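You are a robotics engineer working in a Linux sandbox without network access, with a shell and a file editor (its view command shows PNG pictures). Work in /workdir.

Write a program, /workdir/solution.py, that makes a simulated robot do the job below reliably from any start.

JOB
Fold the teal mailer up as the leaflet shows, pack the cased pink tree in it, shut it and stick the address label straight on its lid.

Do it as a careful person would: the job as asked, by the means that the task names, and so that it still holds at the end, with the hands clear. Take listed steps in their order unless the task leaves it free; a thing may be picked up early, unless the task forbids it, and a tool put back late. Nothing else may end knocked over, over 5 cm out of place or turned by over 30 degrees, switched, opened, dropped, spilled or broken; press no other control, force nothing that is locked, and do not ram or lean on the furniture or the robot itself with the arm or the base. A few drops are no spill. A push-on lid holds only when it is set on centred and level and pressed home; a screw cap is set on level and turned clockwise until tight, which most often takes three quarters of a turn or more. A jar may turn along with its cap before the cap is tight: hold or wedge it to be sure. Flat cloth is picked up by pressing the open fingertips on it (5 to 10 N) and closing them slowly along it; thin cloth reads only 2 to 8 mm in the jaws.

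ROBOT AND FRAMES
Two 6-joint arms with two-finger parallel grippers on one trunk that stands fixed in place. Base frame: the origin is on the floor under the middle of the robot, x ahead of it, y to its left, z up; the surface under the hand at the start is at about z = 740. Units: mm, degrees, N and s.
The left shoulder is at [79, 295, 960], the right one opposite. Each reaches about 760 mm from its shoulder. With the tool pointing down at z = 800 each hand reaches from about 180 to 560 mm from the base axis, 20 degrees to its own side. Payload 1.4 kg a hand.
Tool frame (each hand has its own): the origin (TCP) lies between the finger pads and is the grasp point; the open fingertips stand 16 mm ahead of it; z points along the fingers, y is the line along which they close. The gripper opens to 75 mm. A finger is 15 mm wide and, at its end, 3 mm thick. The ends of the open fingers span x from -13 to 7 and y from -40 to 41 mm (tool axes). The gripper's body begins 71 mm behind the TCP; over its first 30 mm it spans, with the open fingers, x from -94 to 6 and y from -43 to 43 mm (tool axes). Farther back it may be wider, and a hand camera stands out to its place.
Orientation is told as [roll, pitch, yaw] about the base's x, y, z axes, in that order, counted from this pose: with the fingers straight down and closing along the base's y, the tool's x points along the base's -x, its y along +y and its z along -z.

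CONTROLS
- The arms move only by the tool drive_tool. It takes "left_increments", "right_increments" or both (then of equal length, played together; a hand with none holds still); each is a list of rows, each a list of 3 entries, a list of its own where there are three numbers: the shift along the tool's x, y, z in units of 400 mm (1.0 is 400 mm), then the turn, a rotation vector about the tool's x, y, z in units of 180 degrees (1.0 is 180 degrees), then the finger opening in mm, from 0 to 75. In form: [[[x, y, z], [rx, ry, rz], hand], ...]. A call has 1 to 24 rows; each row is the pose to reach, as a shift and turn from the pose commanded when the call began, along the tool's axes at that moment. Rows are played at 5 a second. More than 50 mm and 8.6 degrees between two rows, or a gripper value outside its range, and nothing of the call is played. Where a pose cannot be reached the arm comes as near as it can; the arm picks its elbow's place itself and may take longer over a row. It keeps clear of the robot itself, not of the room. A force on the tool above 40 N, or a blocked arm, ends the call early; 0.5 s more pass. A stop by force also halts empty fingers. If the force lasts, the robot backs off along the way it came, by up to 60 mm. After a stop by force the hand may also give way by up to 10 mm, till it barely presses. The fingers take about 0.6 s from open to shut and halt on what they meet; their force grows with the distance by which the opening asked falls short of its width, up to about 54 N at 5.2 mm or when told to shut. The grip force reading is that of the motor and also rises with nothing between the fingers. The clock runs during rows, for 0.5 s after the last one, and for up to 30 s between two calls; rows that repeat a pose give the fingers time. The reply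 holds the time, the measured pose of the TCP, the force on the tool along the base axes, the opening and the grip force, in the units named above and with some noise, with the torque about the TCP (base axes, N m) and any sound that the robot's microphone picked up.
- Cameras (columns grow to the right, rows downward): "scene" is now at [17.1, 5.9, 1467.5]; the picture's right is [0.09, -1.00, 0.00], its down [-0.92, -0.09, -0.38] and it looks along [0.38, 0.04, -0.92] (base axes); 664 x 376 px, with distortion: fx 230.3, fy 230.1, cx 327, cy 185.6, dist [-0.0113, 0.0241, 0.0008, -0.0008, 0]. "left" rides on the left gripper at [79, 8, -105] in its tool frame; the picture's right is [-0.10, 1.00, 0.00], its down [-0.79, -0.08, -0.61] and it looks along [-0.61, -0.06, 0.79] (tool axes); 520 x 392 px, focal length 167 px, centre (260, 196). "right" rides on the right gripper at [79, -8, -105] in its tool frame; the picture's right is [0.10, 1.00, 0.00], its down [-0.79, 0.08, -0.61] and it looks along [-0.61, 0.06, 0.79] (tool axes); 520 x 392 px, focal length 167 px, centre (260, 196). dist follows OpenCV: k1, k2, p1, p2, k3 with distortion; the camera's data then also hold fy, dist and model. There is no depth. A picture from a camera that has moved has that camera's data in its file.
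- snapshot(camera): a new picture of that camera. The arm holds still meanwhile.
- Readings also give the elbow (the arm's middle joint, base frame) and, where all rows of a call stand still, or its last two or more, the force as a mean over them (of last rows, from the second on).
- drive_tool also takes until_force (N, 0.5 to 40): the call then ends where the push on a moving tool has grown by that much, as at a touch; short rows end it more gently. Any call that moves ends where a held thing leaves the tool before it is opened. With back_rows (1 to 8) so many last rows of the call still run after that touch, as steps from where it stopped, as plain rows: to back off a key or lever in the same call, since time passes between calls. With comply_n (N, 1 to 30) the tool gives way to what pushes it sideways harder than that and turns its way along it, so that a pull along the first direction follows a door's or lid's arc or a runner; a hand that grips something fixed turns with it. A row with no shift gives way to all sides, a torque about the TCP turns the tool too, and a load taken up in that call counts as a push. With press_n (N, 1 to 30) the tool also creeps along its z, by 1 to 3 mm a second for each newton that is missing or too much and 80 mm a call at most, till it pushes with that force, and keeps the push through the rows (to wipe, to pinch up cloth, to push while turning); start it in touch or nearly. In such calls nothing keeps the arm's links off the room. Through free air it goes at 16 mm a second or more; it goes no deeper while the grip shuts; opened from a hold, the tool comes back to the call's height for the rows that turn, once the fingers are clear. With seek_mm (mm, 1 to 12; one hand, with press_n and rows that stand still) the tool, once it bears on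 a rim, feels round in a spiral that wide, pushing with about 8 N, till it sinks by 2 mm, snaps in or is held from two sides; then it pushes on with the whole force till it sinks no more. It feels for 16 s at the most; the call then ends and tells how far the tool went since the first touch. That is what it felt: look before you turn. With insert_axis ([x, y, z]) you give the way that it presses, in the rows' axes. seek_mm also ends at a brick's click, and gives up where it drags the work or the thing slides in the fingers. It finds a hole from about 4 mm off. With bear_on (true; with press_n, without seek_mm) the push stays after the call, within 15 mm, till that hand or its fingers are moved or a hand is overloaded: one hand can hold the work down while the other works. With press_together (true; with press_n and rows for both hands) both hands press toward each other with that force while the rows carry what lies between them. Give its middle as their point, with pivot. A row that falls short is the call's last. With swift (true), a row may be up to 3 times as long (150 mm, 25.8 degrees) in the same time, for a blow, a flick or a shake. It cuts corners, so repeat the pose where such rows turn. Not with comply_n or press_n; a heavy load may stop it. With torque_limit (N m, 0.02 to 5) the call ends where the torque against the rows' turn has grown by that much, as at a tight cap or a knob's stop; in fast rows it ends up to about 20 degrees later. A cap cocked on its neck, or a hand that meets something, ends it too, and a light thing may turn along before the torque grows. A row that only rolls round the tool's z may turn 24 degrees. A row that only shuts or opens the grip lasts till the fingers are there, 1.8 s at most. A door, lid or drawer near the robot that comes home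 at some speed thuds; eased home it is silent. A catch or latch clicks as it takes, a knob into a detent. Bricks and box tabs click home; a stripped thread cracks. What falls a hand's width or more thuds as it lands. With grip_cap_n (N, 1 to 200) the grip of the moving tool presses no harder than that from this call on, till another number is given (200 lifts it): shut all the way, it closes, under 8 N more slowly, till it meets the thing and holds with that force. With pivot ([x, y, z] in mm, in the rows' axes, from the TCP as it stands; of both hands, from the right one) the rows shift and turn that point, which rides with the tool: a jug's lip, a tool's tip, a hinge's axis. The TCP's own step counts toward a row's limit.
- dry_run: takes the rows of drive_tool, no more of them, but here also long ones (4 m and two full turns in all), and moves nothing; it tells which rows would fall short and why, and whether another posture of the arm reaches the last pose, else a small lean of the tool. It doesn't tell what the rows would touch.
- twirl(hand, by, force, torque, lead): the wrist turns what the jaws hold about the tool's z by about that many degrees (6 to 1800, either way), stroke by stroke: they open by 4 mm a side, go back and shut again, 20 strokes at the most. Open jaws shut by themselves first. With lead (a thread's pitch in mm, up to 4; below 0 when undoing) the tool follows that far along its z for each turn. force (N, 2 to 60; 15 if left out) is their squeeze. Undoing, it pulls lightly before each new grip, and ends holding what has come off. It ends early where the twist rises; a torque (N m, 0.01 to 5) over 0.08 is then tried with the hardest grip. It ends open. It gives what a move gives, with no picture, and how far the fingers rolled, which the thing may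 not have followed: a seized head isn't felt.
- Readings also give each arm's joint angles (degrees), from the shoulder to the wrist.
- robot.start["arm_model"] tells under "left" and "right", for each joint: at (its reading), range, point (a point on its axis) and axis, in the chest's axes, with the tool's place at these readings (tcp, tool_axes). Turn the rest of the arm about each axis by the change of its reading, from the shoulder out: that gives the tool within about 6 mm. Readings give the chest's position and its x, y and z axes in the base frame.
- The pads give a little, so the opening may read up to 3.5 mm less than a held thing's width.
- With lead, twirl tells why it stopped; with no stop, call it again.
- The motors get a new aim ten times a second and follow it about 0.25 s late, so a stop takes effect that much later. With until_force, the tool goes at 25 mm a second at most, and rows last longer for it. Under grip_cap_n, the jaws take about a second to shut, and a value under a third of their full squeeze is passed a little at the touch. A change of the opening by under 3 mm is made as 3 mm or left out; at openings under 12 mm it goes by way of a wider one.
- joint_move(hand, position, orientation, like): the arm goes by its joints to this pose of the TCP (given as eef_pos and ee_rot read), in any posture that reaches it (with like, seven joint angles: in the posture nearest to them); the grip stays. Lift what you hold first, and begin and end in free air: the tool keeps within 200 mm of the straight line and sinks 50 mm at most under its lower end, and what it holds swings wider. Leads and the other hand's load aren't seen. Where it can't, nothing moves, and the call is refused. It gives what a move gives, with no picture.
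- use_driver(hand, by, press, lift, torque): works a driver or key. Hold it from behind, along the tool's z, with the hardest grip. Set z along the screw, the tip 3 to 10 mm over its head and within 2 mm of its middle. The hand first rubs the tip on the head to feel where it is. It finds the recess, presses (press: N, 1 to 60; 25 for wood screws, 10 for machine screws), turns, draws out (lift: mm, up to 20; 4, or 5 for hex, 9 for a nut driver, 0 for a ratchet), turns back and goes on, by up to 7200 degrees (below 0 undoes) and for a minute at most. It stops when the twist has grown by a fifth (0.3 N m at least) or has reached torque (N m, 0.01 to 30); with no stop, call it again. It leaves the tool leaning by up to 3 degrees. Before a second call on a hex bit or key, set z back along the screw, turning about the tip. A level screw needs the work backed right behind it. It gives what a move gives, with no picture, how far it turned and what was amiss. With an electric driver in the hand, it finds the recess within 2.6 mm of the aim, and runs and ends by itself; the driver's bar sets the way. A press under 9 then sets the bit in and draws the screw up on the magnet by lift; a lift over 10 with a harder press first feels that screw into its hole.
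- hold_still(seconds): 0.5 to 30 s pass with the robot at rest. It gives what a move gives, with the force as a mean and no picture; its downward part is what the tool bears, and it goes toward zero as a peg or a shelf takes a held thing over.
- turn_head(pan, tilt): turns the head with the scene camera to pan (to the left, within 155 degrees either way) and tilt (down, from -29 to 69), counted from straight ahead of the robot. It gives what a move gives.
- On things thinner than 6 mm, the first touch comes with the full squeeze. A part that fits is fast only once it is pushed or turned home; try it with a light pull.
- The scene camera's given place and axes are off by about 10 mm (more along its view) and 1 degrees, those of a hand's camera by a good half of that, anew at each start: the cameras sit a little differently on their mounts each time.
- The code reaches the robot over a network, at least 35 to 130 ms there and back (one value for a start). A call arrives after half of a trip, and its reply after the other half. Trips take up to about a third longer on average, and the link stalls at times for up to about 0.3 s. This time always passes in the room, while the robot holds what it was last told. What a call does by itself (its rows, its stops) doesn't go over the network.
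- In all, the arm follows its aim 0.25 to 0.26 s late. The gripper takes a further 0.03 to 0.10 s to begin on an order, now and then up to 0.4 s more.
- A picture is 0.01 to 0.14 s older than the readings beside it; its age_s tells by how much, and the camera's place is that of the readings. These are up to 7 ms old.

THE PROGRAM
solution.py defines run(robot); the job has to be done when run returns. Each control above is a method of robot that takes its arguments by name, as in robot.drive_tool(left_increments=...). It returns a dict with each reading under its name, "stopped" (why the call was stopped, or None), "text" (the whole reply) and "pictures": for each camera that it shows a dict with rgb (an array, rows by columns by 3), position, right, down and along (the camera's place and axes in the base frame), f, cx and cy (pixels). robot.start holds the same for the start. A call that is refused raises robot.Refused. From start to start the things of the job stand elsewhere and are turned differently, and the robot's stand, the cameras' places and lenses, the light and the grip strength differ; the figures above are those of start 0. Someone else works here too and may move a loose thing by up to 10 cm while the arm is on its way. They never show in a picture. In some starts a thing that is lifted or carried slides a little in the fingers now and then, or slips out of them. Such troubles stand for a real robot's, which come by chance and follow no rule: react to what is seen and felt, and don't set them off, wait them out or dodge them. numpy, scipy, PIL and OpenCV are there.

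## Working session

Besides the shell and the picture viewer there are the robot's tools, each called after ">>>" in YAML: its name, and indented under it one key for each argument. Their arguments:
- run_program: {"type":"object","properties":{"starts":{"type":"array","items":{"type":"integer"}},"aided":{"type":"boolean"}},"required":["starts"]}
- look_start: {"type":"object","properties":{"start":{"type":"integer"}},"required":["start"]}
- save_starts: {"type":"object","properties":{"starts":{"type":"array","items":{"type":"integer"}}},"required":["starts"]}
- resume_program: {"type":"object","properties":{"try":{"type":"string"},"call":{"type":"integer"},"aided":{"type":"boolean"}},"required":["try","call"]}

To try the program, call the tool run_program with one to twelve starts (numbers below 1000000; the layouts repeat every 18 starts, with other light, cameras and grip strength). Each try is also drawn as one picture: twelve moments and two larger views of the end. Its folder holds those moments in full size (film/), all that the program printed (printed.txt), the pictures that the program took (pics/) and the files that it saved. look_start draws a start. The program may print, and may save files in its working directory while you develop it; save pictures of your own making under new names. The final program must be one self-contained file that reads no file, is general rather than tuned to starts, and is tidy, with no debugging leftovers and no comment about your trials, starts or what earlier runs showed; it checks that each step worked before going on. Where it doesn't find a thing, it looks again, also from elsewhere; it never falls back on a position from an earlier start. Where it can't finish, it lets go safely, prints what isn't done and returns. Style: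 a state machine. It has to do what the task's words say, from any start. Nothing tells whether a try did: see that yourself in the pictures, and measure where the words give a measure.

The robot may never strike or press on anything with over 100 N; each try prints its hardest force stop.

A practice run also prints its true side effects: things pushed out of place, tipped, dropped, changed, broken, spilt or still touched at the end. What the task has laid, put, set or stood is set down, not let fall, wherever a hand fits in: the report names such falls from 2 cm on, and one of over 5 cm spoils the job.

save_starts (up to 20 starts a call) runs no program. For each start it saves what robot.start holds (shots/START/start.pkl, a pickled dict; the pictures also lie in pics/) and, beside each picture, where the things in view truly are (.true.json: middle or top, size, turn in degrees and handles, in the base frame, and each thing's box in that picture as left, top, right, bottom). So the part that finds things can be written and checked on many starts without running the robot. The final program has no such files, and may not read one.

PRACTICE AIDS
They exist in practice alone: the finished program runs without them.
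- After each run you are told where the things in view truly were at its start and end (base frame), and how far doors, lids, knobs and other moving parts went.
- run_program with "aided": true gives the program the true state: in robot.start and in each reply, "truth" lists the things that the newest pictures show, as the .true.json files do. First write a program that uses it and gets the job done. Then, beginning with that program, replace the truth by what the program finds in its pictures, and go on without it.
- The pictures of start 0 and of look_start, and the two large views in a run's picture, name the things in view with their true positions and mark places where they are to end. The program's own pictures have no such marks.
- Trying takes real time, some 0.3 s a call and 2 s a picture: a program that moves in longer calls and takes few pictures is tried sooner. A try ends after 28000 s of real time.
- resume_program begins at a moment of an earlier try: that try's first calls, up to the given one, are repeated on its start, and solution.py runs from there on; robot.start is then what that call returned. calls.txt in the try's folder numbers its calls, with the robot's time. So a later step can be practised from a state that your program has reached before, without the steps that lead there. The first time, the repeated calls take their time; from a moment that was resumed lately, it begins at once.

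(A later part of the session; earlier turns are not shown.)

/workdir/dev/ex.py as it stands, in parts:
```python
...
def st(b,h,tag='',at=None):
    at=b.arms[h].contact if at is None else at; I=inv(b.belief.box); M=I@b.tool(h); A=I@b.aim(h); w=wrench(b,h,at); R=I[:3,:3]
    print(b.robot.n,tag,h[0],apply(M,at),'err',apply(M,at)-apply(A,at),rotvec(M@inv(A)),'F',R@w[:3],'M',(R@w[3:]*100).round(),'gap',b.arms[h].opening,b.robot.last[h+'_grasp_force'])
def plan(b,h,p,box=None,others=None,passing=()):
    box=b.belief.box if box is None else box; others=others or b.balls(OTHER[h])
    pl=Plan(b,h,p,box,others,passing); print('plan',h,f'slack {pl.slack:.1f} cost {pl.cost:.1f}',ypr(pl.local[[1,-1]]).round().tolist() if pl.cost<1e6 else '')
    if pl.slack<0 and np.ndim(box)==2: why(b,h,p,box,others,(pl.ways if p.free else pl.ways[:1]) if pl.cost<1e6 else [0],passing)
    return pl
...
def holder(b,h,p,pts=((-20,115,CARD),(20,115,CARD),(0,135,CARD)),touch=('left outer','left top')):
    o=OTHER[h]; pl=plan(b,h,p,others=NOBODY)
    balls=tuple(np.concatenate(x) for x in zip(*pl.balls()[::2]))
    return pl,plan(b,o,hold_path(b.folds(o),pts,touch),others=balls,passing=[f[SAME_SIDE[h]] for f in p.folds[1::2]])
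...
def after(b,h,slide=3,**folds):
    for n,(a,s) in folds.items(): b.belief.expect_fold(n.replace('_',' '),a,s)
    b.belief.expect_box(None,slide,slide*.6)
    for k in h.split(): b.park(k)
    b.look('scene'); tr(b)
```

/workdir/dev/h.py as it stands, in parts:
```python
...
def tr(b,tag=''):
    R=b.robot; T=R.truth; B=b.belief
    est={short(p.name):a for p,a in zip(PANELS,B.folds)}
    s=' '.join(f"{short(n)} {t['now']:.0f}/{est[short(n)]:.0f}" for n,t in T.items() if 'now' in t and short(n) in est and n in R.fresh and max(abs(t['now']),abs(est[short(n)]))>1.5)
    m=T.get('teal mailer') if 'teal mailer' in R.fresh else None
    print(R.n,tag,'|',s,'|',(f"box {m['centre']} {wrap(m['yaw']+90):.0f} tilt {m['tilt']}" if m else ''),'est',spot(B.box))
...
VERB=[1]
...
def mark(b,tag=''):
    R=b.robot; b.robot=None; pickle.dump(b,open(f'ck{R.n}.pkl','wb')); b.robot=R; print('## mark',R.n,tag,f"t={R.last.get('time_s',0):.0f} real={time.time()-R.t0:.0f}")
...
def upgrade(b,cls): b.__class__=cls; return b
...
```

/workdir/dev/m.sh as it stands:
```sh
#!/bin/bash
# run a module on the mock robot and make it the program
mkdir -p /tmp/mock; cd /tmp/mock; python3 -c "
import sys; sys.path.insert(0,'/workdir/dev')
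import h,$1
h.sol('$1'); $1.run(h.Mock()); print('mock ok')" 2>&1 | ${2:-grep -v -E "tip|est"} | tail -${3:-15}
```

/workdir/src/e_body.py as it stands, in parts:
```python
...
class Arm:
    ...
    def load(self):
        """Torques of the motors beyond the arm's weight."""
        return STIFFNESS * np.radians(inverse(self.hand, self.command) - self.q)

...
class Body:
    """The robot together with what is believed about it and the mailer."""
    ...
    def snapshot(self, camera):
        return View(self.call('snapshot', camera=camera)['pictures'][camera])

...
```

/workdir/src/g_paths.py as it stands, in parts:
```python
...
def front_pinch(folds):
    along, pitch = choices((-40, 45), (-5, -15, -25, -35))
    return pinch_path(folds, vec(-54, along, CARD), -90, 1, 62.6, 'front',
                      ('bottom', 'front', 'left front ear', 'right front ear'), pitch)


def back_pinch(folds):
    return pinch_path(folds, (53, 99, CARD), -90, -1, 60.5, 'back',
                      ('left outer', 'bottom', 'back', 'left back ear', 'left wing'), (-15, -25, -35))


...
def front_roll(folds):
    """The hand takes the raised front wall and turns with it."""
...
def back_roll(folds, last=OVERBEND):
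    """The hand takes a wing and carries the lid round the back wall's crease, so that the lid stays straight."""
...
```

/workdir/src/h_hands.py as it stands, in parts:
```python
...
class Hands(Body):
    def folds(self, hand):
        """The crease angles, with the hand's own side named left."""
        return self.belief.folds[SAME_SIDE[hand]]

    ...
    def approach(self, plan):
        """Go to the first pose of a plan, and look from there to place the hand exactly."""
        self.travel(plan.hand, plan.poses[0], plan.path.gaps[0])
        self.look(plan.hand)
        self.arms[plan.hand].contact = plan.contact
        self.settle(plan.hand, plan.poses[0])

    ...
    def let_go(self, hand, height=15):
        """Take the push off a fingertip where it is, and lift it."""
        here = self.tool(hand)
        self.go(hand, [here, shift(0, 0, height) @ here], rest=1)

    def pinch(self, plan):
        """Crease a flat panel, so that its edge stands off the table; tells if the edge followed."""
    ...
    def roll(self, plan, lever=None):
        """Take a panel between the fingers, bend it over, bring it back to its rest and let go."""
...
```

```bash
cd /workdir; cat src/c_sight.py src/d_belief.py dev/x1.py
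```

```text
from scipy.optimize import least_squares
from b_mailer import *

# ---------------------------------------------------------------------------
# Pictures
# ---------------------------------------------------------------------------


class View:
    """A picture with its lens, the pose given for its camera, and its colours balanced."""

    def __init__(self, picture):
        self.given = shift(picture['position'])
        self.given[:3, :3] = np.c_[picture['right'], picture['down'], picture['along']]
        self.focal = np.array([picture['f'], picture.get('fy', picture['f'])])
        self.centre = np.array([picture['cx'], picture['cy']])
        self.lens = picture.get('dist', (0, 0, 0, 0, 0))
        rgb = np.asarray(picture['rgb'], np.float32)
        self.size = np.array(rgb.shape[1::-1])
        top, spread = rgb.max(2), np.ptp(rgb, axis=2)
        grey = rgb[(spread < 0.3 * top) & (top > 70) & (top < 240)]
        if len(grey) > 2000:
            rgb = rgb / np.median(grey / grey.mean(1, keepdims=True), 0)
        self.rgb, self.light = rgb, rgb.mean(2)
        self.teal = rgb[..., 1:].mean(2) - rgb[..., 0]

    def project(self, camera, points):
        p = apply(inv(camera), points)
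        x, y = np.moveaxis(p[..., :2] / np.maximum(p[..., 2:], 1e-3), -1, 0)
        k1, k2, p1, p2, k3 = self.lens
        r = np.minimum(x * x + y * y, 4)
        k = 1 + k1 * r + k2 * r * r + k3 * r ** 3
        return self.centre + self.focal * vec(x * k + 2 * p1 * x * y + p2 * (r + 2 * x * x),
                                              y * k + 2 * p2 * x * y + p1 * (r + 2 * y * y))

    def shows(self, pixels, border=3):
        return ((pixels > border) & (pixels < self.size - 1 - border)).all(-1)

    def across(self, camera, points, tangents, outward):
        """Pixels of points on a rim, and the rim's outward normals in the picture."""
        u = self.project(camera, points)
        t = unit(self.project(camera, points + 0.1 * tangents) - u)
        n = vec(t[:, 1], -t[:, 0])
        scale = 10 * ((self.project(camera, points + 0.1 * outward) - u) * n).sum(1)
        return u, n * np.sign(scale)[:, None], np.maximum(abs(scale), 1e-3)


def sample(image, pixels):
    pixels = np.clip(pixels, -1e4, 1e4).astype(np.float32)
    return cv2.remap(image, pixels[..., 0], pixels[..., 1], cv2.INTER_LINEAR, borderMode=cv2.BORDER_REPLICATE)


def profiles(image, pixels, normals, offsets):
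    """The image along each normal, smoothed along the rim."""
    line = pixels[:, None] + normals[:, None] * offsets[:, None]
    side = vec(-normals[:, 1], normals[:, 0])[:, None]
    return sum(sample(image, line + k * side) for k in (-1, 0, 1)) / 3


def fall(profile):
    """How much a profile of half-pixel steps drops at each of them."""
    drop = np.zeros_like(profile)
    drop[:, 2:-2] = (profile[:, :-4] + profile[:, 1:-3] - profile[:, 3:-1] - profile[:, 4:]) / 2
    return drop


def peak(values, best, offsets):
    rows, best = np.arange(len(best)), best.clip(1, len(offsets) - 2)
    a, b, c = (values[rows, best + k] for k in (-1, 0, 1))
    return offsets[best] + np.clip(0.25 * (a - c) / np.minimum(a - 2 * b + c, -1e-6), -0.5, 0.5)


# ---------------------------------------------------------------------------
# Where a hand's camera sits, from the outline of its fingers
# ---------------------------------------------------------------------------

FINGER_BACK = np.array([(-53, 23), (-44, 19.5), (-32, 14.7), (-20, 9.7), (-10, 6), (-2, 4.8), (5, 3.6),
                        (12, 2.4), (16, 1.7)]).T
FINGER_SLOPE = np.array([(-32, -43.6), (-20, -35.5), (-10, -29.5), (0, -23), (8, -17.1), (14, -10.6)]).T


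def finger_outline(gap):
    """Points on the fingers' outline as the camera sees it, with tangents and outward directions."""
    rows, half = [], 0.52 * gap
    for s in (1, -1):
        for z in np.arange(14, -50, -2.0):
            below, here, above = np.interp([z - 0.5, z, z + 0.5], *FINGER_BACK)
            rows.append([(6 + (16 - z) / 64, s * (half + here), z), (0, s * (below - above), -1), (0, s, 0)])
        rows += 6 * [[(6, s * (half + 0.85), 16), (0, 1, 0), (0, 0, 1)]]
        if gap > 60:
            rows += [[(np.interp(z, *FINGER_SLOPE), s * half, z), (-1, 0, -1), (-1, 0, 0)]
                     for z in np.arange(10, -30, -2.0)]
            rows += [[(x, s * (half + 23), -62), (1, 0, 0), (0, 0, -1)] for x in np.arange(4, -15, -2.0)]
    return np.array(rows, float).transpose(1, 0, 2)


def fit_mount(nominal, shots):
    """The camera's true pose on the tool, and the share of the outline that agrees with it."""
    def attempt(d):
        for reach in (12, 8, 5, 3, 2, 2):
            offsets, found = np.arange(-reach - 2, reach + 2.1, 0.5), []
            for view, gap in shots:
                points, tangents, outward = finger_outline(gap)
                u, n, _ = view.across(nominal @ nudge(d), points, tangents, outward)
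                rise = -fall(profiles(view.light, u, n, offsets))
                edge = u + n * peak(rise, rise.argmax(1), offsets)[:, None]
                found.append((view, points, edge, n, rise.max(1) > 20))

            def misses(d):
                return np.concatenate([np.where(seen, ((view.project(nominal @ nudge(d), p) - edge) * n).sum(1), 9)
                                       for view, p, edge, n, seen in found])

            d = least_squares(lambda d: np.r_[misses(d), d[3:] / 0.4], d, loss='cauchy',
                              f_scale=max(0.3, reach / 8), max_nfev=12).x
        return np.mean(abs(misses(d)) < 0.7), nominal @ nudge(d)

    share, mount = max((attempt(np.array([0, 0, z, 0, 0, 0.0])) for z in (-12, 0, 12)), key=lambda a: a[0])
    return mount, share


# ---------------------------------------------------------------------------
# Fitting the mailer's rims to a picture
# ---------------------------------------------------------------------------

def ray_entry(planes, eye, rays):
    """Where rays enter a convex body, in ray lengths (inf for a miss), and by which plane."""
    slope = rays @ planes[:, :3].T
    t = -(planes[:, 3] + planes[:, :3] @ eye) / np.where(slope == 0, 1e-12, slope)
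    inward, leave = np.where(slope < 0, t, -np.inf), np.where(slope >= 0, t, np.inf).min(1)
    enter = inward.max(1)
    return np.where((enter < leave) & (leave > 0), enter, np.inf), inward.argmax(1)


def first_card(frames, eye, points):
    """Along rays through points: distance (1 at the point), the panel met, and if by a face."""
    depth, which, face = np.full(len(points), np.inf), np.full(len(points), -1), np.zeros(len(points), bool)
    for i, (panel, M) in enumerate(zip(PANELS, frames)):
        t, plane = ray_entry(panel.planes, apply(inv(M), eye), (points - eye) @ M[:3, :3])
        nearer = t < depth
        depth[nearer], which[nearer], face[nearer] = t[nearer], i, plane[nearer] < 2
    return depth, which, face


def behind_balls(eye, points, centres, radii):
    rays, offsets = unit(points - eye), centres - eye
    outside = norm(offsets) > radii + 8
    offsets, radii = offsets[outside], radii[outside]
    along = rays @ offsets.T
    return ((along > 0) & (along < norm(points - eye)[:, None] + radii)
            & (norm(offsets) ** 2 - along ** 2 < (radii + 2) ** 2)).any(1)


class Rims:
    """The rims of teal faces that a camera, posed in the mailer's frame, ought to show."""

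    def __init__(self, view, camera, folds, balls):
        self.view, self.camera, self.frames = view, camera, folded(folds)
        eye = camera[:3, 3]
        height = (apply(inv(self.frames), eye)[:, 2] - CARD / 2)[RIM_PANEL]
        M = self.frames[RIM_PANEL]
        points = apply(M, RIM + vec(0, 0, CARD * (height > 0)))
        outward = np.einsum('nij,nj->ni', M[:, :3, :3], RIM_NORMAL)
        u, n, scale = view.across(camera, points, np.cross(M[:, :3, 2], outward), outward)
        k = np.flatnonzero(view.shows(u) & (apply(inv(camera), points)[:, 2] > 20) & (scale > 0.16)
                           & (abs(height) > 0.12 * norm(points - eye)))
        k = k[~behind_balls(eye, points[k], *balls)]
        step = outward[k] / scale[k, None]
        _, inner, inner_face = first_card(self.frames, eye, points[k] - 2.2 * step)
        depth, _, outer_face = first_card(self.frames, eye, points[k] + 1.1 * step)
        k = k[(inner == RIM_PANEL[k]) & inner_face & (~outer_face | RIM_IN_SLOT[k] & (scale[k] > 0.5))
              & (depth > 0.97)]
        self.points, self.pixels, self.normals, self.panel = points[k], u[k], n[k], RIM_PANEL[k]

    def jacobian(self, about):
        """Pixels that each sample moves outward as the camera is nudged and the creases turn."""
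        slope = vec(*[100 * ((self.view.project(self.camera, self.points + 0.01 * e) - self.pixels)
                             * self.normals).sum(1) for e in np.eye(3)])
        J = np.c_[-slope, -np.radians(np.cross(self.points - about, slope)), np.zeros((len(slope), len(PANELS)))]
        for i, (panel, M) in enumerate(zip(PANELS, self.frames)):
            moment = np.cross(self.points - apply(M, panel.pivot), slope)
            J[:, 6 + i] = np.radians(moment @ (M[:3, :3] @ panel.axis)) * RIDES_ON[self.panel, i]
        return J

    def search(self, reach):
        """Offsets to the nearest clear step from teal to something else, and where there is one."""
        offsets = np.arange(-np.ceil(reach.max()) - 4, np.ceil(reach.max()) + 4.1, 0.5)
        teal, light = (profiles(image, self.pixels, self.normals, offsets)
                       for image in (self.view.teal, self.view.light))
        drop, inside = fall(teal), np.roll(teal, 4, 1)
        outside = np.minimum(np.roll(teal, -2, 1), np.roll(teal, -4, 1))
        step = ((drop >= np.roll(drop, 1, 1)) & (drop > np.roll(drop, -1, 1)) & (drop > 0.15 * inside)
                & (inside > np.maximum(0.4 * np.roll(light, 4, 1), 8)) & (outside < 0.62 * inside)
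                & (abs(offsets) <= reach[:, None]))
        score = step * np.minimum(2 * drop / np.maximum(inside, 1), 1) * np.exp(-1.4 * (offsets / reach[:, None]) ** 2)
        return peak(drop, score.argmax(1), offsets), score.max(1) > 0


class Fit:
    """The change of the camera's pose and of the crease angles that best explains a picture."""

    def __init__(self, view, camera, folds, prior, about, hiders, rounds=9):
        self.change, self.spread, self.share = np.zeros(len(prior)), prior, 0.0
        self.rims, self.agrees = None, np.zeros(0, bool)
        change, doubt, known = np.zeros(len(prior)), prior, inv(prior)
        for _ in range(rounds):
            moved = nudge(change, about)
            rims = Rims(view, moved @ camera, folds + change[6:], hiders(moved))
            if len(rims.panel) < 10:
                return
            J = rims.jacobian(about + change[:3])
            reach = np.clip(2.5 * np.sqrt(np.einsum('ni,ij,nj->n', J, doubt, J)), 2, 45)
            offset, found = rims.search(reach)
            step = np.zeros(len(prior))
            for narrow in (0.6, 0.36, 0.24, 0.15, 0.12, 0.12):
                width = np.maximum(reach * narrow, 0.6)
                weight = found / (1 + ((offset - J @ step) / width) ** 2) ** 2 / (4 * width ** 2)
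                information = (J.T * weight) @ J + known
                step = np.linalg.solve(information, (J.T * weight) @ offset - known @ change)
            change = change + step
            doubt = 3 * inv(information) + 0.3 * doubt
        self.change, self.spread, self.rims = change, inv(information), rims
        self.agrees = found & (abs(offset - J @ step) < 1.2)
        self.share = self.agrees.mean()

    def support(self, name):
        """How many rim samples of a panel agree with the picture, and how many ought to."""
        own = self.rims.panel == INDEX[name] if self.rims else np.zeros(0, bool)
        return int(self.agrees[own].sum()), int(own.sum())


def top_view(view, camera, image, cells, height=TABLE):
    """An image laid flat on a level plane, and where the picture covers it."""
    pixels = view.project(camera, vec(cells[..., 0], cells[..., 1], height))
    return sample(image, pixels), view.shows(pixels, 1)


def find_blank(view, camera, hidden):
    """Pose of the flat blank: its outline is tried at every place and turn on a top view."""
    cell = 5.0
    cells = vec(*np.meshgrid(np.arange(-150, 1000, cell), np.arange(-650, 650, cell), indexing='ij'))
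    share, covered = top_view(view, camera, view.teal / np.maximum(view.light, 20), cells)
    unseen = ~covered | hidden(vec(cells[..., 0], cells[..., 1], TABLE).reshape(-1, 3)).reshape(covered.shape)
    evidence = np.where(unseen, 0, np.where(share > 0.4, 1, -1)).astype(np.float32)
    best = (-np.inf, None)
    for yaw in range(-180, 180, 2):
        stencil = np.zeros((131, 131), np.uint8)
        for panel in PANELS:
            corners = carry(spin(0, 0, yaw), panel.corners)[:, 1::-1] / cell + 65
            cv2.fillConvexPoly(stencil, np.rint(16 * corners).astype(np.int32), 1, shift=4)
        stencil = 2.0 * stencil - cv2.dilate(stencil, np.ones((7, 7), np.uint8))
        score = cv2.matchTemplate(evidence, stencil.astype(np.float32), cv2.TM_CCORR) / abs(stencil).sum()
        i, j = np.unravel_index(score.argmax(), score.shape)
        best = max(best, (score[i, j], on_table(*cells[i + 65, j + 65], yaw)), key=lambda b: b[0])
    return best
from c_sight import *

# ---------------------------------------------------------------------------
# What is believed about the arms, the cameras and the mailer: one Kalman filter
# ---------------------------------------------------------------------------

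PLATE = np.array([(1, 0, 0, -165), (-1, 0, 0, -80), (0, 1, 0, -410), (0, -1, 0, -410), (0, 0, 1, -852),
                  (0, 0, -1, 785)], float)   # the plate that carries both arms


class Belief:
    JOINTS = {'left': slice(0, 6), 'right': slice(6, 12)}
    SEAT = {'left': slice(12, 18), 'right': slice(18, 24)}
    STAND, SCENE, BOX, FOLDS = slice(24, 30), slice(30, 36), slice(36, 42), slice(42, 42 + len(PANELS))

    def __init__(self):
        sigma = np.r_[2 * [1.5, 1.5, 1.5, 2, 2, 2], 2 * [1.5, 1.5, 1.5, 0.3, 0.3, 0.3], 5, 5, 5, 0.5, 0.7, 0.5,
                      10, 10, 14, 1, 1, 1, 20, 20, 0.1, 0.03, 0.03, 4, np.full(len(PANELS), 0.2)]
        self.x, self.P = np.zeros(len(sigma)), np.diag(sigma ** 2)
        self.x[self.STAND][4] = -0.6
        self.anchor = on_table(0, 0, 0)

    def seat(self, hand, x):
        return nudge(x[..., self.STAND], (60, 0, 960)) @ nudge(x[..., self.SEAT[hand]], shoulder(hand))

    def links_at(self, hand, q, load, x=None):
        """The angles that the links truly have at the readings q."""
        x = self.x if x is None else x
        return q + x[..., self.JOINTS[hand]] - FLEX * (weight_torque(hand, q) + load)

    def tool(self, hand, q, load=0, x=None):
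        x = self.x if x is None else x
        return self.seat(hand, x) @ forward(hand, self.links_at(hand, q, load, x))

    def joints(self, hand, M):
        """The readings at which the unloaded tool truly has the pose M."""
        q = inverse(hand, inv(self.seat(hand, self.x)) @ M) - self.x[self.JOINTS[hand]]
        return q + FLEX * weight_torque(hand, q)

    def balls(self, hand, q, gap, load=0):
        centres, radii = arm_balls(hand, self.links_at(hand, q, load), gap)
        return apply(self.seat(hand, self.x), centres), radii

    def scene(self, given, x=None):
        return given @ nudge((self.x if x is None else x)[..., self.SCENE])

    def box_at(self, x):
        return self.anchor @ nudge(x[..., self.BOX])

    @property
    def box(self):
        return self.box_at(self.x)

    @property
    def folds(self):
        return self.x[self.FOLDS]

    def fold(self, name):
        return self.folds[INDEX[name]]

    def reset(self, index, value, sigma):
        self.x[index], self.P[index, :], self.P[:, index] = value, 0, 0
        self.P[index, index] = np.square(sigma)

    def expect_fold(self, name, angle, sigma):
        self.reset(self.FOLDS.start + INDEX[name], angle, sigma)

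    def expect_box(self, pose=None, slide=0.0, turn=0.0, tilt=0.05):
        """The mailer may have moved on the table, to about this pose."""
        self.anchor = on_table(*spot(self.box if pose is None else pose))
        index = self.BOX.start + np.arange(6)
        self.x[index] = 0
        self.P[index, index] += np.square([slide, slide, 0, 0, 0, turn])
        self.reset(index[2:5], 0, [0.1 + tilt, tilt, tilt])

    def fit(self, view, camera_at, balls, riding, noise):
        """Fit the mailer to a picture. camera_at(x) is the camera's pose for states x;
        balls hide things, and those marked riding move with the camera."""
        states = self.x + 1e-3 * np.vstack([0 * self.x, np.eye(len(self.x))])
        cameras = inv(self.box_at(states)) @ camera_at(states)
        about = apply(cameras[0], (0, 0, 120))
        moves = cameras[1:] @ inv(cameras[0])
        H = np.c_[1e3 * (apply(moves, about) - about), 1e3 * rotvec(moves), np.eye(len(self.x))[:, self.FOLDS]].T
        prior = H @ self.P @ H.T + np.diag(np.r_[noise, np.full(len(PANELS), 0.2)] ** 2)
        centres = apply(inv(self.box), balls[0])

        def hiders(moved):
            return np.where(riding[:, None], apply(moved, centres), centres), balls[1]

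        fit = Fit(view, cameras[0], self.folds, prior, about, hiders)
        fit.gain, fit.prior = self.P @ H.T @ inv(prior), prior
        return fit

    def accept(self, fit):
        self.x = self.x + fit.gain @ fit.change
        self.P = self.P - fit.gain @ (fit.prior - fit.spread) @ fit.gain.T
from h import *
def park(h): return posed((300,430*SIDE[h],1020),25*SIDE[h],-20)
def begin(robot):
    b=Body(Logged(robot))
    for h,s in SIDE.items():
        b.travel(h,posed((420,250*s,1020),pitch=-45)); shots=[]
        for g in (0,40,75):
            b.grip(h,g); shots.append((b.snapshot(h),b.arms[h].opening))
        b.arms[h].mount,sh=fit_mount(b.arms[h].given_mount,shots); print(sh,(inv(b.arms[h].given_mount)@b.arms[h].mount)[:3,3])
        b.travel(h,park(h))
    v=b.snapshot('scene'); sc,W=find_blank(v,v.given,lambda p:p[:,0]<185); b.belief.expect_box(W)
    f=b.fit('scene',v); b.belief.accept(f); tr(b,'scene')
    c=apply(b.belief.box,(30,0,0))
    for h,s in SIDE.items():
        for x,y,z,yaw,pitch,roll in ((20,60,150,-20,-10,0),(-20,60,110,-80,-15,20),(0,30,100,-80,-15,-25),(20,40,90,30,-10,-20),(30,0,80,-20,-30,25),(-40,90,90,-120,0,0)):
            M=posed(c+(x,s*y,z),s*yaw,pitch,s*roll)
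            if joint_margin(b.belief.joints(h,M))<5: print('skip'); continue
            b.travel(h,M); b.look(h); tip(b,h)
        b.travel(h,park(h)); tr(b)
    mark(b,'calibrated'); return b
def run(robot):
    b=begin(robot)
```

>>> resume_program:
  try: "031_start8"
  call: 78
  aided: true

```text
start 8: the program crashed; ended at 203 s after 51 calls; force stops 0; side effects: post box left front ear is still touched; post box right side is still touched; post box left side is still touched; picture: runs/034_start8/film.png
truly, at the start (base frame, mm): teal mailer middle [401.0, 14.0, 741.0], turned -96.0 degrees; cased pink tree middle [578.0, 191.0, 760.0], turned 142.0 degrees; teal mailer inside top [405.0, 14.0, 743.0], turned -96.0 degrees; address label middle [566.0, -280.0, 815.0], turned -73.0 degrees; orange carnelian tree middle [371.0, 485.0, 772.0], turned -90.0 degrees; yellow citrine tree middle [406.0, 425.0, 772.0], turned -90.0 degrees; purple amethyst tree middle [451.0, 485.0, 772.0], turned -90.0 degrees; blue sodalite tree middle [486.0, 425.0, 772.0], turned -90.0 degrees; stepped side middle [483.0, 551.0, 850.0], turned -90.0 degrees; stepped side middle [483.0, 599.0, 850.0], turned -90.0 degrees; slotted block middle [484.0, 575.0, 750.0], turned -90.0 degrees; green aventurine tree middle [536.0, 485.0, 772.0], turned -90.0 degrees; new roller middle [531.0, -750.0, 766.0], turned -90.0 degrees; roller cradle middle [531.0, -745.0, 752.0], turned -90.0 degrees; red garnet tree middle [571.0, 425.0, 772.0], turned -90.0 degrees; teal mailer left inner wall middle [421.0, 195.0, 741.0], turned to 0.0 degrees (shut 90.0, open 0.0)
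truly, at the end (base frame, mm): teal mailer middle [408.0, -65.0, 741.0], turned -66.0 degrees; cased pink tree middle [578.0, 191.0, 760.0], turned 142.0 degrees; teal mailer inside top [412.0, -63.0, 743.0], turned -66.0 degrees; address label middle [566.0, -280.0, 815.0], turned -73.0 degrees; teal mailer left front ear middle [284.0, 1.0, 742.0], turned to -0.0 degrees (shut 90.0, open 0.0); teal mailer right outer wall middle [455.0, -173.0, 741.0], turned to -0.0 degrees (shut 90.0, open 0.0); teal mailer right back ear middle [532.0, -132.0, 742.0], turned to 0.0 degrees (shut 90.0, open 0.0); teal mailer right wall top middle [469.0, -202.0, 741.0], turned to 0.0 degrees (shut 90.0, open 0.0); teal mailer left outer wall middle [360.0, 42.0, 741.0], turned to -0.0 degrees (shut 90.0, open 0.0); teal mailer left wall top middle [347.0, 72.0, 742.0], turned to 0.1 degrees (shut 90.0, open 0.0); teal mailer right inner wall middle [481.0, -230.0, 750.0], turned to 16.9 degrees (shut 90.0, open 0.0); teal mailer left inner wall middle [335.0, 99.0, 752.0], turned to 21.6 degrees (shut 90.0, open 0.0); teal mailer back wall middle [489.0, -29.0, 741.0], turned to 0.0 degrees (shut 90.0, open 0.0); teal mailer front wall middle [328.0, -101.0, 742.0], turned to 0.0 degrees (shut 90.0, open 0.0); teal mailer right front ear middle [374.0, -202.0, 742.0], turned to 0.0 degrees (shut 90.0, open 0.0); teal mailer right lid wing middle [608.0, -84.0, 742.0], turned to 0.0 degrees (shut 90.0, open 0.0)
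truly, parts that move: teal mailer left inner wall turns from 90 (shut) to 0 (open) degrees: 0 at the start, 0 to 21.6 on the way, 21.6 at the end; teal mailer right inner wall turns from 90 (shut) to 0 (open) degrees: 16.1 at the start, 16.1 to 16.9 on the way, 16.9 at the end; teal mailer left wall top turns from 90 (shut) to 0 (open) degrees: -0.1 at the start, -0.1 to 0.1 on the way, 0.1 at the end; teal mailer left outer wall turns from 90 (shut) to 0 (open) degrees: 0 at the start, 0 to 0 on the way, -0 at the end; teal mailer left front ear turns from 90 (shut) to 0 (open) degrees: 0 at the start, 0 to 0 on the way, -0 at the end; teal mailer left back ear turns from 90 (shut) to 0 (open) degrees: 0 at the start, 0 to 0.1 on the way, 0.1 at the end; teal mailer front wall turns from 90 (shut) to 0 (open) degrees: 0 at the start, 0 to 0 on the way, 0 at the end; teal mailer back wall turns from 90 (shut) to 0 (open) degrees: -0 at the start, -0 to -0 on the way, 0 at the end
 17/15 | box [402.0, -40.0, 741.0] -3 tilt 0 est [401.6 -44.7  -2.6]
   fit 101 scene 0.97 296
101  | Linner 22/22 Rinner 17/15 | box [401.0, -65.0, 741.0] 0 tilt 0 est [400.9 -69.2  -0.6]
104 dragged | Linner 22/22 Rinner 17/15 | box [402.0, -65.0, 742.0] 0 tilt 0 est [400.9 -69.2  -0.6]
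   fit 107 scene 0.97 464
107  | Rinner 17/15 | box [402.0, -65.0, 742.0] 0 tilt 0 est [400.8 -68.9  -0.5]
107  | Rinner 17/15 | box [402.0, -65.0, 742.0] 0 tilt 0 est [400.8 -68.9  -0.5]
plan left slack 6.4 cost 0.3 [[-90.0, -30.0, 10.0], [-90.0, -30.0, 10.0]]
plan right slack 6.4 cost 0.3 [[45.0, -30.0, -10.0], [45.0, -30.0, -10.0]]
   fit 109 left 0.82 313
109  | Linner 22/22 | box [402.0, -65.0, 742.0] 0 tilt 0 est [400.7 -69.1  -0.6]
   fit 117 right 0.81 204
117  | Linner 22/22 Rinner 17/16 | box [402.0, -65.0, 742.0] 0 tilt 0 est [400.7 -68.9  -0.6]
   fit 124 scene 0.95 293
124  | Linner 22/22 Rinner 17/16 | box [405.0, -67.0, 741.0] 9 tilt 0 est [404.1 -71.1   8.9]
   fit 126 scene 0.98 321
126  | Linner 22/22 Rinner 17/16 | box [408.0, -65.0, 741.0] 24 tilt 0 est [407.  -72.7  23.7]
   fit 128 scene 0.96 318
128  | Linner 22/22 Rinner 17/16 | box [408.0, -65.0, 741.0] 24 tilt 0 est [407.  -72.6  23.7]
  !! 129 left hand out of reach, approached as far as the arm can: row 3 (row 3: the arm would meet the robot's body; short by 5.0 mm and 2.0 degrees)
Traceback (most recent call last):
  File "/workdir/dev/x4.py", line 4, in run
    h='left'; drag(b,(400,-70,0)); drag(b,(402,-70,30)); mark(b); VERB[0]=0
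                                   ~~~~^^^^^^^^^^^^^^^^
  File "/workdir/dev/ex.py", line 37, in drag
    b.drag(P,B[1:]); snap(b,'dragged')
    ~~~~~~^^^^^^^^^
  File "/workdir/src/h_hands.py", line 82, in drag
    self.move(strokes, pace=10, turn=3, rest=1)
    ~~~~~~~~~^^^^^^^^^^^^^^^^^^^^^^^^^^^^^^^^^^
  File "/workdir/src/e_body.py", line 155, in move
    return self.play({hand: [np.concatenate(p) for p in zip(*parts[hand])] for hand in parts}, rest, **options)
           ~~~~~~~~~^^^^^^^^^^^^^^^^^^^^^^^^^^^^^^^^^^^^^^^^^^^^^^^^^^^^^^^^^^^^^^^^^^^^^^^^^^^^^^^^^^^^^^^^^^^
  File "/workdir/src/e_body.py", line 130, in play
    raise Trouble(f'a move ended early: {reply["stopped"] or "out of reach"}')
e_body.Trouble: a move ended early: out of reach
```

View /workdir/runs/034_start8/film.png

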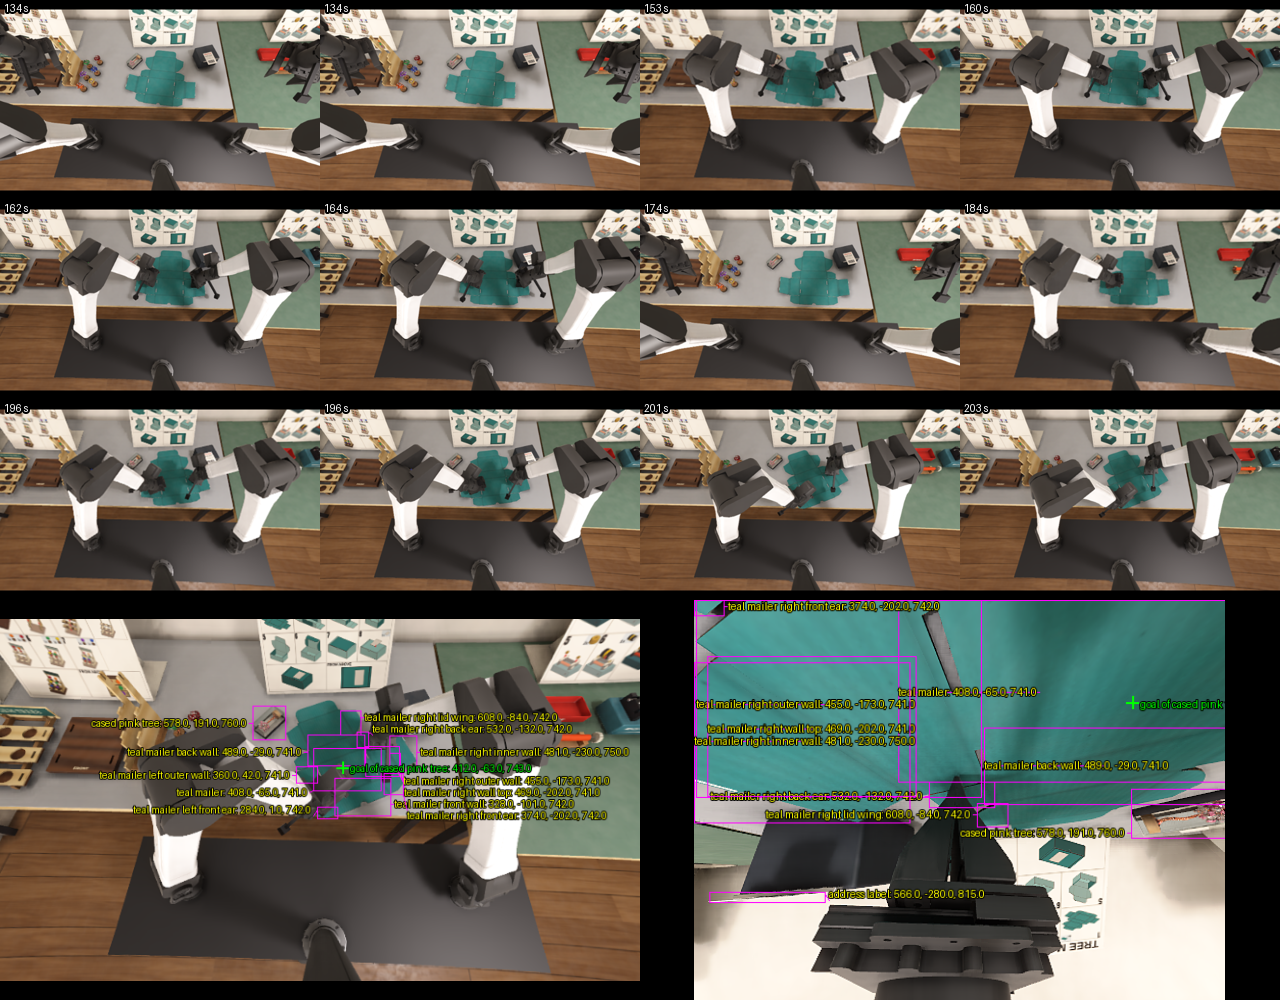

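```bash
cd /workdir; head -40 runs/034_start8/printed.txt; tail -30 runs/034_start8/calls.txt | cut -c1-200
```

```text
plan left slack 6.4 cost 0.3 [[-30.0, -30.0, -10.0], [-30.0, -30.0, -10.0]]
plan right slack 6.4 cost 0.3 [[-45.0, -30.0, -10.0], [-45.0, -30.0, -10.0]]
   fit 81 left 0.81 356
81  | Linner 22/22 | box [400.0, 16.0, 742.0] -6 tilt 0 est [398.9  11.3  -6.5]
   fit 91 right 0.72 306
91  | Linner 22/22 Rinner 16/15 | box [400.0, 16.0, 742.0] -6 tilt 0 est [398.6  12.   -6.6]
   fit 97 scene 0.95 316
97  | Linner 22/22 Rinner 16/15 | box [403.0, -5.0, 741.0] -5 tilt 0 est [402.6  -9.4  -5. ]
   fit 99 scene 0.97 300
99  | Linner 22/22 Rinner 17/15 | box [402.0, -40.0, 741.0] -3 tilt 0 est [401.6 -44.7  -2.6]
   fit 101 scene 0.97 296
101  | Linner 22/22 Rinner 17/15 | box [401.0, -65.0, 741.0] 0 tilt 0 est [400.9 -69.2  -0.6]
104 dragged | Linner 22/22 Rinner 17/15 | box [402.0, -65.0, 742.0] 0 tilt 0 est [400.9 -69.2  -0.6]
   fit 107 scene 0.97 464
107  | Rinner 17/15 | box [402.0, -65.0, 742.0] 0 tilt 0 est [400.8 -68.9  -0.5]
107  | Rinner 17/15 | box [402.0, -65.0, 742.0] 0 tilt 0 est [400.8 -68.9  -0.5]
plan left slack 6.4 cost 0.3 [[-90.0, -30.0, 10.0], [-90.0, -30.0, 10.0]]
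plan right slack 6.4 cost 0.3 [[45.0, -30.0, -10.0], [45.0, -30.0, -10.0]]
   fit 109 left 0.82 313
109  | Linner 22/22 | box [402.0, -65.0, 742.0] 0 tilt 0 est [400.7 -69.1  -0.6]
   fit 117 right 0.81 204
117  | Linner 22/22 Rinner 17/16 | box [402.0, -65.0, 742.0] 0 tilt 0 est [400.7 -68.9  -0.6]
   fit 124 scene 0.95 293
124  | Linner 22/22 Rinner 17/16 | box [405.0, -67.0, 741.0] 9 tilt 0 est [404.1 -71.1   8.9]
   fit 126 scene 0.98 321
126  | Linner 22/22 Rinner 17/16 | box [408.0, -65.0, 741.0] 24 tilt 0 est [407.  -72.7  23.7]
   fit 128 scene 0.96 318
128  | Linner 22/22 Rinner 17/16 | box [408.0, -65.0, 741.0] 24 tilt 0 est [407.  -72.6  23.7]
  !! 129 left hand out of reach, approached as far as the arm can: row 3 (row 3: the arm would meet the robot's body; short by 5.0 mm and 2.0 degrees)
Traceback (most recent call last):
  File "/workdir/dev/x4.py", line 4, in run
    h='left'; drag(b,(400,-70,0)); drag(b,(402,-70,30)); mark(b); VERB[0]=0
                                   ~~~~^^^^^^^^^^^^^^^^
  File "/workdir/dev/ex.py", line 37, in drag
    b.drag(P,B[1:]); snap(b,'dragged')
    ~~~~~~^^^^^^^^^
100 164.4 s drive_tool
101 164.5 s snapshot
102 165.8 s drive_tool
103 167.0 s drive_tool
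104 167.1 s snapshot
105 171.2 s drive_tool
106 174.2 s drive_tool
107 174.3 s snapshot
108 179.1 s drive_tool
109 179.1 s snapshot
110 180.3 s drive_tool
111 181.2 s drive_tool
112 182.3 s drive_tool
113 183.2 s drive_tool
114 184.2 s drive_tool
115 185.2 s drive_tool
116 188.4 s drive_tool
117 188.6 s snapshot
118 189.7 s drive_tool
119 190.7 s drive_tool
120 191.7 s drive_tool
121 192.7 s drive_tool
122 193.8 s drive_tool
123 196.2 s drive_tool
124 196.2 s snapshot
125 199.0 s drive_tool
126 199.1 s snapshot
127 201.0 s drive_tool
128 201.1 s snapshot
129 202.6 s drive_tool
```

```bash
cd /workdir; cat > dev/x4.py <<'E'
from ex import *
def run(robot):
    b=upgrade(load(robot,'034',128),Hands); VERB[0]=0; B=b.belief
    for h in SIDE: b.let_go(h)
    after(b,'left right'); mark(b)
    h='left'
    print(b.pinch(plan(b,h,front_pinch(b.folds(h))))); after(b,h,4,front=(28,8)); mark(b)
    b.roll(plan(b,h,front_roll(b.folds(h)))); after(b,h,6,front=(80,6)); mark(b)
    print(b.pinch(plan(b,h,back_pinch(b.folds(h))))); after(b,h,4,back=(25,8),left_back_ear=(8,8),lid=(0,2)); mark(b)
    holder(b,h,back_roll(b.folds(h)))
E
dev/m.sh x4
```

```text
## mark 133  t=10 real=0
plan left slack 2.0 cost 0.4 [[-90.0, -35.0, 3.0], [-90.0, -35.0, -55.0]]
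False
## mark 152  t=42 real=1
plan left slack 5.2 cost 0.3 [[-90.0, -35.0, 40.0], [-90.0, -35.0, 4.0]]
## mark 170  t=83 real=1
plan left slack 2.1 cost 0.4 [[-90.0, -25.0, -3.0], [-90.0, -25.0, 55.0]]
False
## mark 189  t=114 real=2
plan left slack -0.8 cost 0.5 [[-90.0, -55.0, -65.0], [-90.0, -55.0, -4.0]]
  way 3 0:J4=85
plan right slack 4.1 cost 0.7 [[-15.0, -40.0, -30.0], [-15.0, -40.0, -30.0]]
mock ok
```

>>> resume_program:
  try: "034_start8"
  call: 128
  aided: true

```text
start 8: the program crashed; ended at 267 s after 35 calls; force stops 0; side effects: none; picture: runs/035_start8/film.png
truly, at the start (base frame, mm): teal mailer middle [401.0, 14.0, 741.0], turned -96.0 degrees; cased pink tree middle [578.0, 191.0, 760.0], turned 142.0 degrees; teal mailer inside top [405.0, 14.0, 743.0], turned -96.0 degrees; address label middle [566.0, -280.0, 815.0], turned -73.0 degrees; orange carnelian tree middle [371.0, 485.0, 772.0], turned -90.0 degrees; yellow citrine tree middle [406.0, 425.0, 772.0], turned -90.0 degrees; purple amethyst tree middle [451.0, 485.0, 772.0], turned -90.0 degrees; blue sodalite tree middle [486.0, 425.0, 772.0], turned -90.0 degrees; stepped side middle [483.0, 551.0, 850.0], turned -90.0 degrees; stepped side middle [483.0, 599.0, 850.0], turned -90.0 degrees; slotted block middle [484.0, 575.0, 750.0], turned -90.0 degrees; green aventurine tree middle [536.0, 485.0, 772.0], turned -90.0 degrees; new roller middle [531.0, -750.0, 766.0], turned -90.0 degrees; roller cradle middle [531.0, -745.0, 752.0], turned -90.0 degrees; red garnet tree middle [571.0, 425.0, 772.0], turned -90.0 degrees; teal mailer left inner wall middle [421.0, 195.0, 741.0], turned to 0.0 degrees (shut 90.0, open 0.0)
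truly, at the end (base frame, mm): teal mailer middle [409.0, -59.0, 742.0], turned -68.0 degrees; cased pink tree middle [578.0, 191.0, 760.0], turned 142.0 degrees; teal mailer inside top [413.0, -57.0, 743.0], turned -68.0 degrees; address label middle [566.0, -280.0, 815.0], turned -73.0 degrees; teal mailer front wall middle [328.0, -92.0, 742.0], turned to 0.0 degrees (shut 90.0, open 0.0); teal mailer left front ear middle [287.0, 11.0, 742.0], turned to 0.1 degrees (shut 90.0, open 0.0); teal mailer left outer wall middle [365.0, 50.0, 742.0], turned to 0.0 degrees (shut 90.0, open 0.0); teal mailer right front ear middle [371.0, -194.0, 742.0], turned to 0.0 degrees (shut 90.0, open 0.0); teal mailer right outer wall middle [454.0, -167.0, 742.0], turned to 0.0 degrees (shut 90.0, open 0.0); teal mailer back wall middle [491.0, -25.0, 742.0], turned to -0.0 degrees (shut 90.0, open 0.0); teal mailer left back ear middle [447.0, 77.0, 742.0], turned to 0.0 degrees (shut 90.0, open 0.0); teal mailer right wall top middle [466.0, -197.0, 742.0], turned to 0.0 degrees (shut 90.0, open 0.0); teal mailer right back ear middle [531.0, -129.0, 742.0], turned to 0.0 degrees (shut 90.0, open 0.0); teal mailer right inner wall middle [477.0, -226.0, 750.0], turned to 17.0 degrees (shut 90.0, open 0.0); teal mailer lid middle [571.0, 7.0, 741.0], turned to 0.0 degrees (shut 90.0, open 0.0); teal mailer left lid wing middle [535.0, 99.0, 742.0], turned to 0.0 degrees (shut 90.0, open 0.0)
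truly, parts that move: teal mailer left inner wall turns from 90 (shut) to 0 (open) degrees: 0 at the start, 0 to 21.6 on the way, 21.6 at the end; teal mailer right inner wall turns from 90 (shut) to 0 (open) degrees: 16.1 at the start, 16.1 to 17 on the way, 17 at the end; teal mailer left wall top turns from 90 (shut) to 0 (open) degrees: -0.1 at the start, -0.1 to 0.1 on the way, 0.1 at the end; teal mailer left outer wall turns from 90 (shut) to 0 (open) degrees: 0 at the start, 0 to 0 on the way, 0 at the end; teal mailer left front ear turns from 90 (shut) to 0 (open) degrees: 0 at the start, 0 to 0.1 on the way, 0.1 at the end; teal mailer left back ear turns from 90 (shut) to 0 (open) degrees: 0 at the start, 0 to 0.1 on the way, 0 at the end; teal mailer front wall turns from 90 (shut) to 0 (open) degrees: 0 at the start, 0 to 0 on the way, 0 at the end; teal mailer back wall turns from 90 (shut) to 0 (open) degrees: -0 at the start, -0 to -0 on the way, -0 at the end
133  | Rinner 17/16 | box [408.0, -65.0, 742.0] 24 tilt 0 est [406.5 -72.   23.6]
## mark 133  t=211 real=9
plan left slack 2.0 cost 0.4 [[-90.0, -35.0, 3.0], [-90.0, -35.0, -55.0]]
False
153  | Rinner 17/15 | box [409.0, -59.0, 742.0] 22 tilt 0 est [406.8 -65.5  22. ]
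## mark 153  t=251 real=49
plan left slack 7.4 cost 0.2 [[-90.0, -35.0, 40.0], [-90.0, -35.0, 4.0]]
Traceback (most recent call last):
  File "/workdir/dev/x4.py", line 8, in run
    b.roll(plan(b,h,front_roll(b.folds(h)))); after(b,h,6,front=(80,6)); mark(b)
    ~~~~~~^^^^^^^^^^^^^^^^^^^^^^^^^^^^^^^^^^
  File "/workdir/src/h_hands.py", line 122, in roll
    raise Trouble('the fingers have missed the card')
e_body.Trouble: the fingers have missed the card
```

```bash
cd /workdir; ls runs/035_start8 runs/035_start8/film; cat runs/035_start8/calls.txt | tail -36 | cut -c1-100 | tr '\n' ';'; cat dev/mont.py dev/show.sh
```

```text
runs/035_start8:
calls.txt
ck133.pkl
ck153.pkl
film
film.png
fit133.pkl
fit133_scene.jpg
fit136.pkl
fit136_left.jpg
fit153.pkl
fit153_scene.jpg
fit156.pkl
fit156_left.jpg
pics
printed.txt
solution.py

runs/035_start8/film:
00_134s.png
01_142s.png
02_162s.png
03_171s.png
04_180s.png
05_191s.png
06_201s.png
07_211s.png
08_223s.png
09_239s.png
10_267s.png
11_267s.png
128 201.1 s snapshot;129 202.5 s drive_tool;130 203.7 s drive_tool;131 207.8 s drive_tool;132 211.2 s drive_tool;133 211.3 s snapshot;134 216.2 s drive_tool;135 217.7 s drive_tool;136 217.8 s snapshot;137 219.0 s drive_tool;138 219.9 s drive_tool;139 220.9 s drive_tool;140 222.1 s drive_tool;141 223.1 s drive_tool;142 224.0 s drive_tool;143 225.0 s drive_tool;144 225.9 s drive_tool;145 226.7 s drive_tool;146 227.9 s drive_tool;147 234.4 s drive_tool;148 238.9 s drive_tool;149 244.1 s drive_tool;150 245.8 s drive_tool;151 246.6 s drive_tool;152 250.8 s drive_tool;153 250.9 s snapshot;154 252.7 s drive_tool;155 257.4 s drive_tool;156 257.4 s snapshot;157 258.6 s drive_tool;158 259.6 s drive_tool;159 260.6 s drive_tool;160 261.5 s drive_tool;161 262.5 s drive_tool;162 264.1 s drive_tool;163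 267.4 s drive_tool;import sys,cv2,numpy as np,glob,os
# usage: mont.py out cols scale files...
def mont(out,cols,sc,files):
    ims=[]
    for f in files:
        im=cv2.imread(f) if isinstance(f,str) else f
        im=cv2.resize(im,None,fx=sc,fy=sc,interpolation=cv2.INTER_CUBIC if sc>1 else cv2.INTER_AREA)
        if isinstance(f,str): cv2.putText(im,os.path.basename(f)[:-4],(3,14),0,0.5,(0,255,255),1)
        ims.append(im)
    H=max(i.shape[0] for i in ims);W=max(i.shape[1] for i in ims)
    rows=(len(ims)+cols-1)//cols
    o=np.zeros((rows*H,cols*W,3),np.uint8)
    for k,i in enumerate(ims): o[k//cols*H:k//cols*H+i.shape[0],k%cols*W:k%cols*W+i.shape[1]]=i
    cv2.imwrite(out,o)
if __name__=='__main__': mont(sys.argv[1],int(sys.argv[2]),float(sys.argv[3]),sys.argv[4:])
#!/bin/bash
R=$(ls -d /workdir/runs/* | tail -1); cd $R/pics; python3 /workdir/dev/mont.py /workdir/w/a.png ${2:-3} ${3:-1} $(ls *.png | tail -$1)
```

View /workdir/runs/035_start8/film.png

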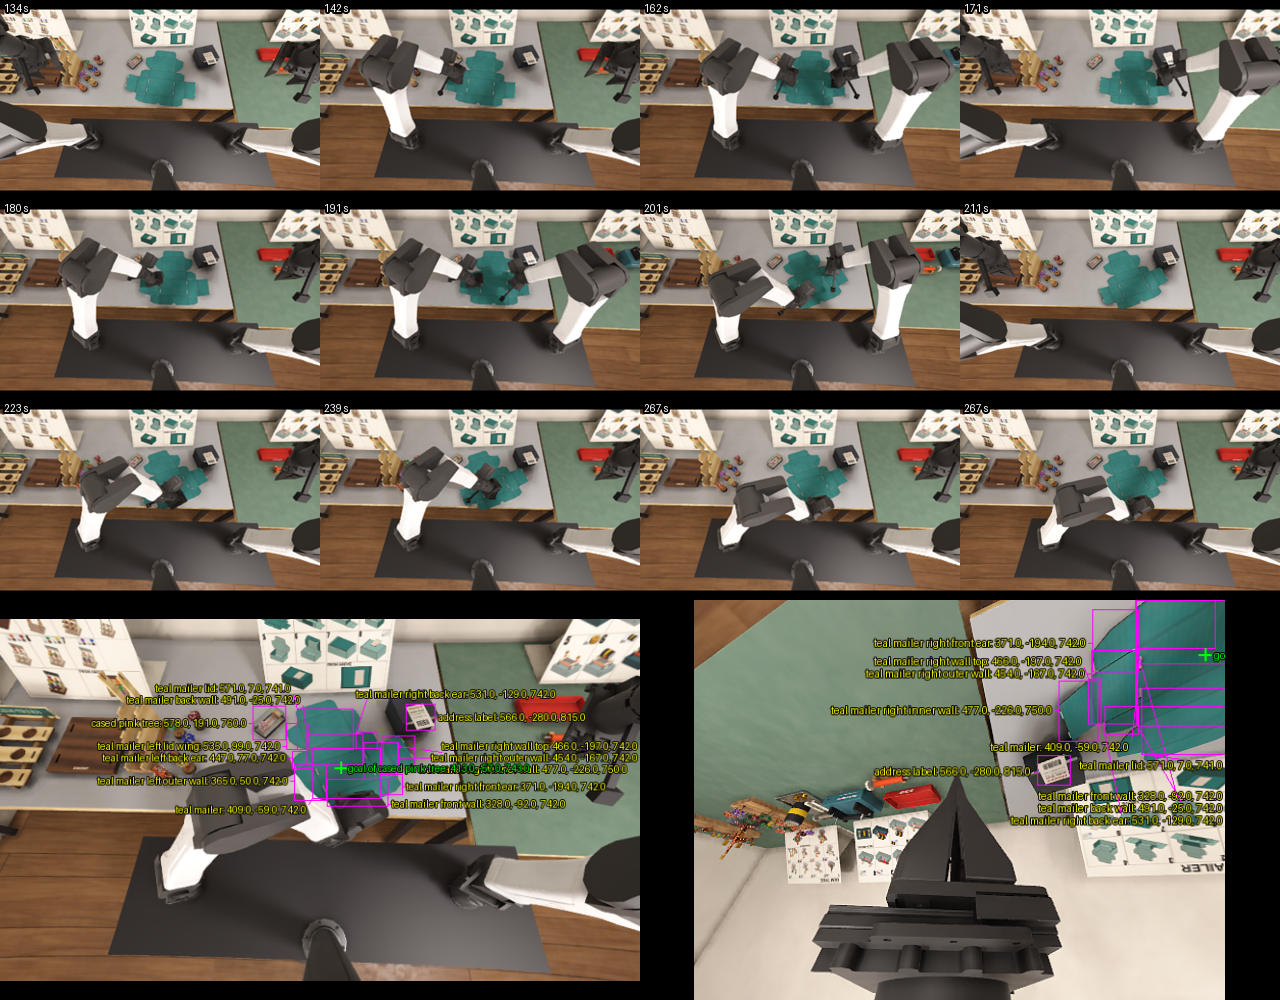

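```bash
cd /workdir; cat >> dev/ex.py <<'E'
_play=Body.play
WATCH=[]
def play(s,tracks,*a,**k):
    r=_play(s,tracks,*a,**k)
    if WATCH and not getattr(s.robot.r,'mock',0) is True:
        for h in tracks: st(s,h)
        for c in WATCH:
            if c in ('scene',*SIDE): s.snapshot(c); tr(s) if c==WATCH[-1] and VERB[0]>1 else 0
    return r
Body.play=play
E
cat > dev/x4.py <<'E'
from ex import *
def run(robot):
    b=upgrade(load(robot,'035',133),Hands); VERB[0]=1; B=b.belief
    h='left'; p=plan(b,h,front_pinch(b.folds(h))); b.approach(p); WATCH[:]=['left']; b.approach=lambda p:0
    print(b.pinch(p))
E
dev/m.sh x4
```

```text
plan left slack 2.0 cost 0.4 [[-90.0, -35.0, 3.0], [-90.0, -35.0, -55.0]]
False
mock ok
```

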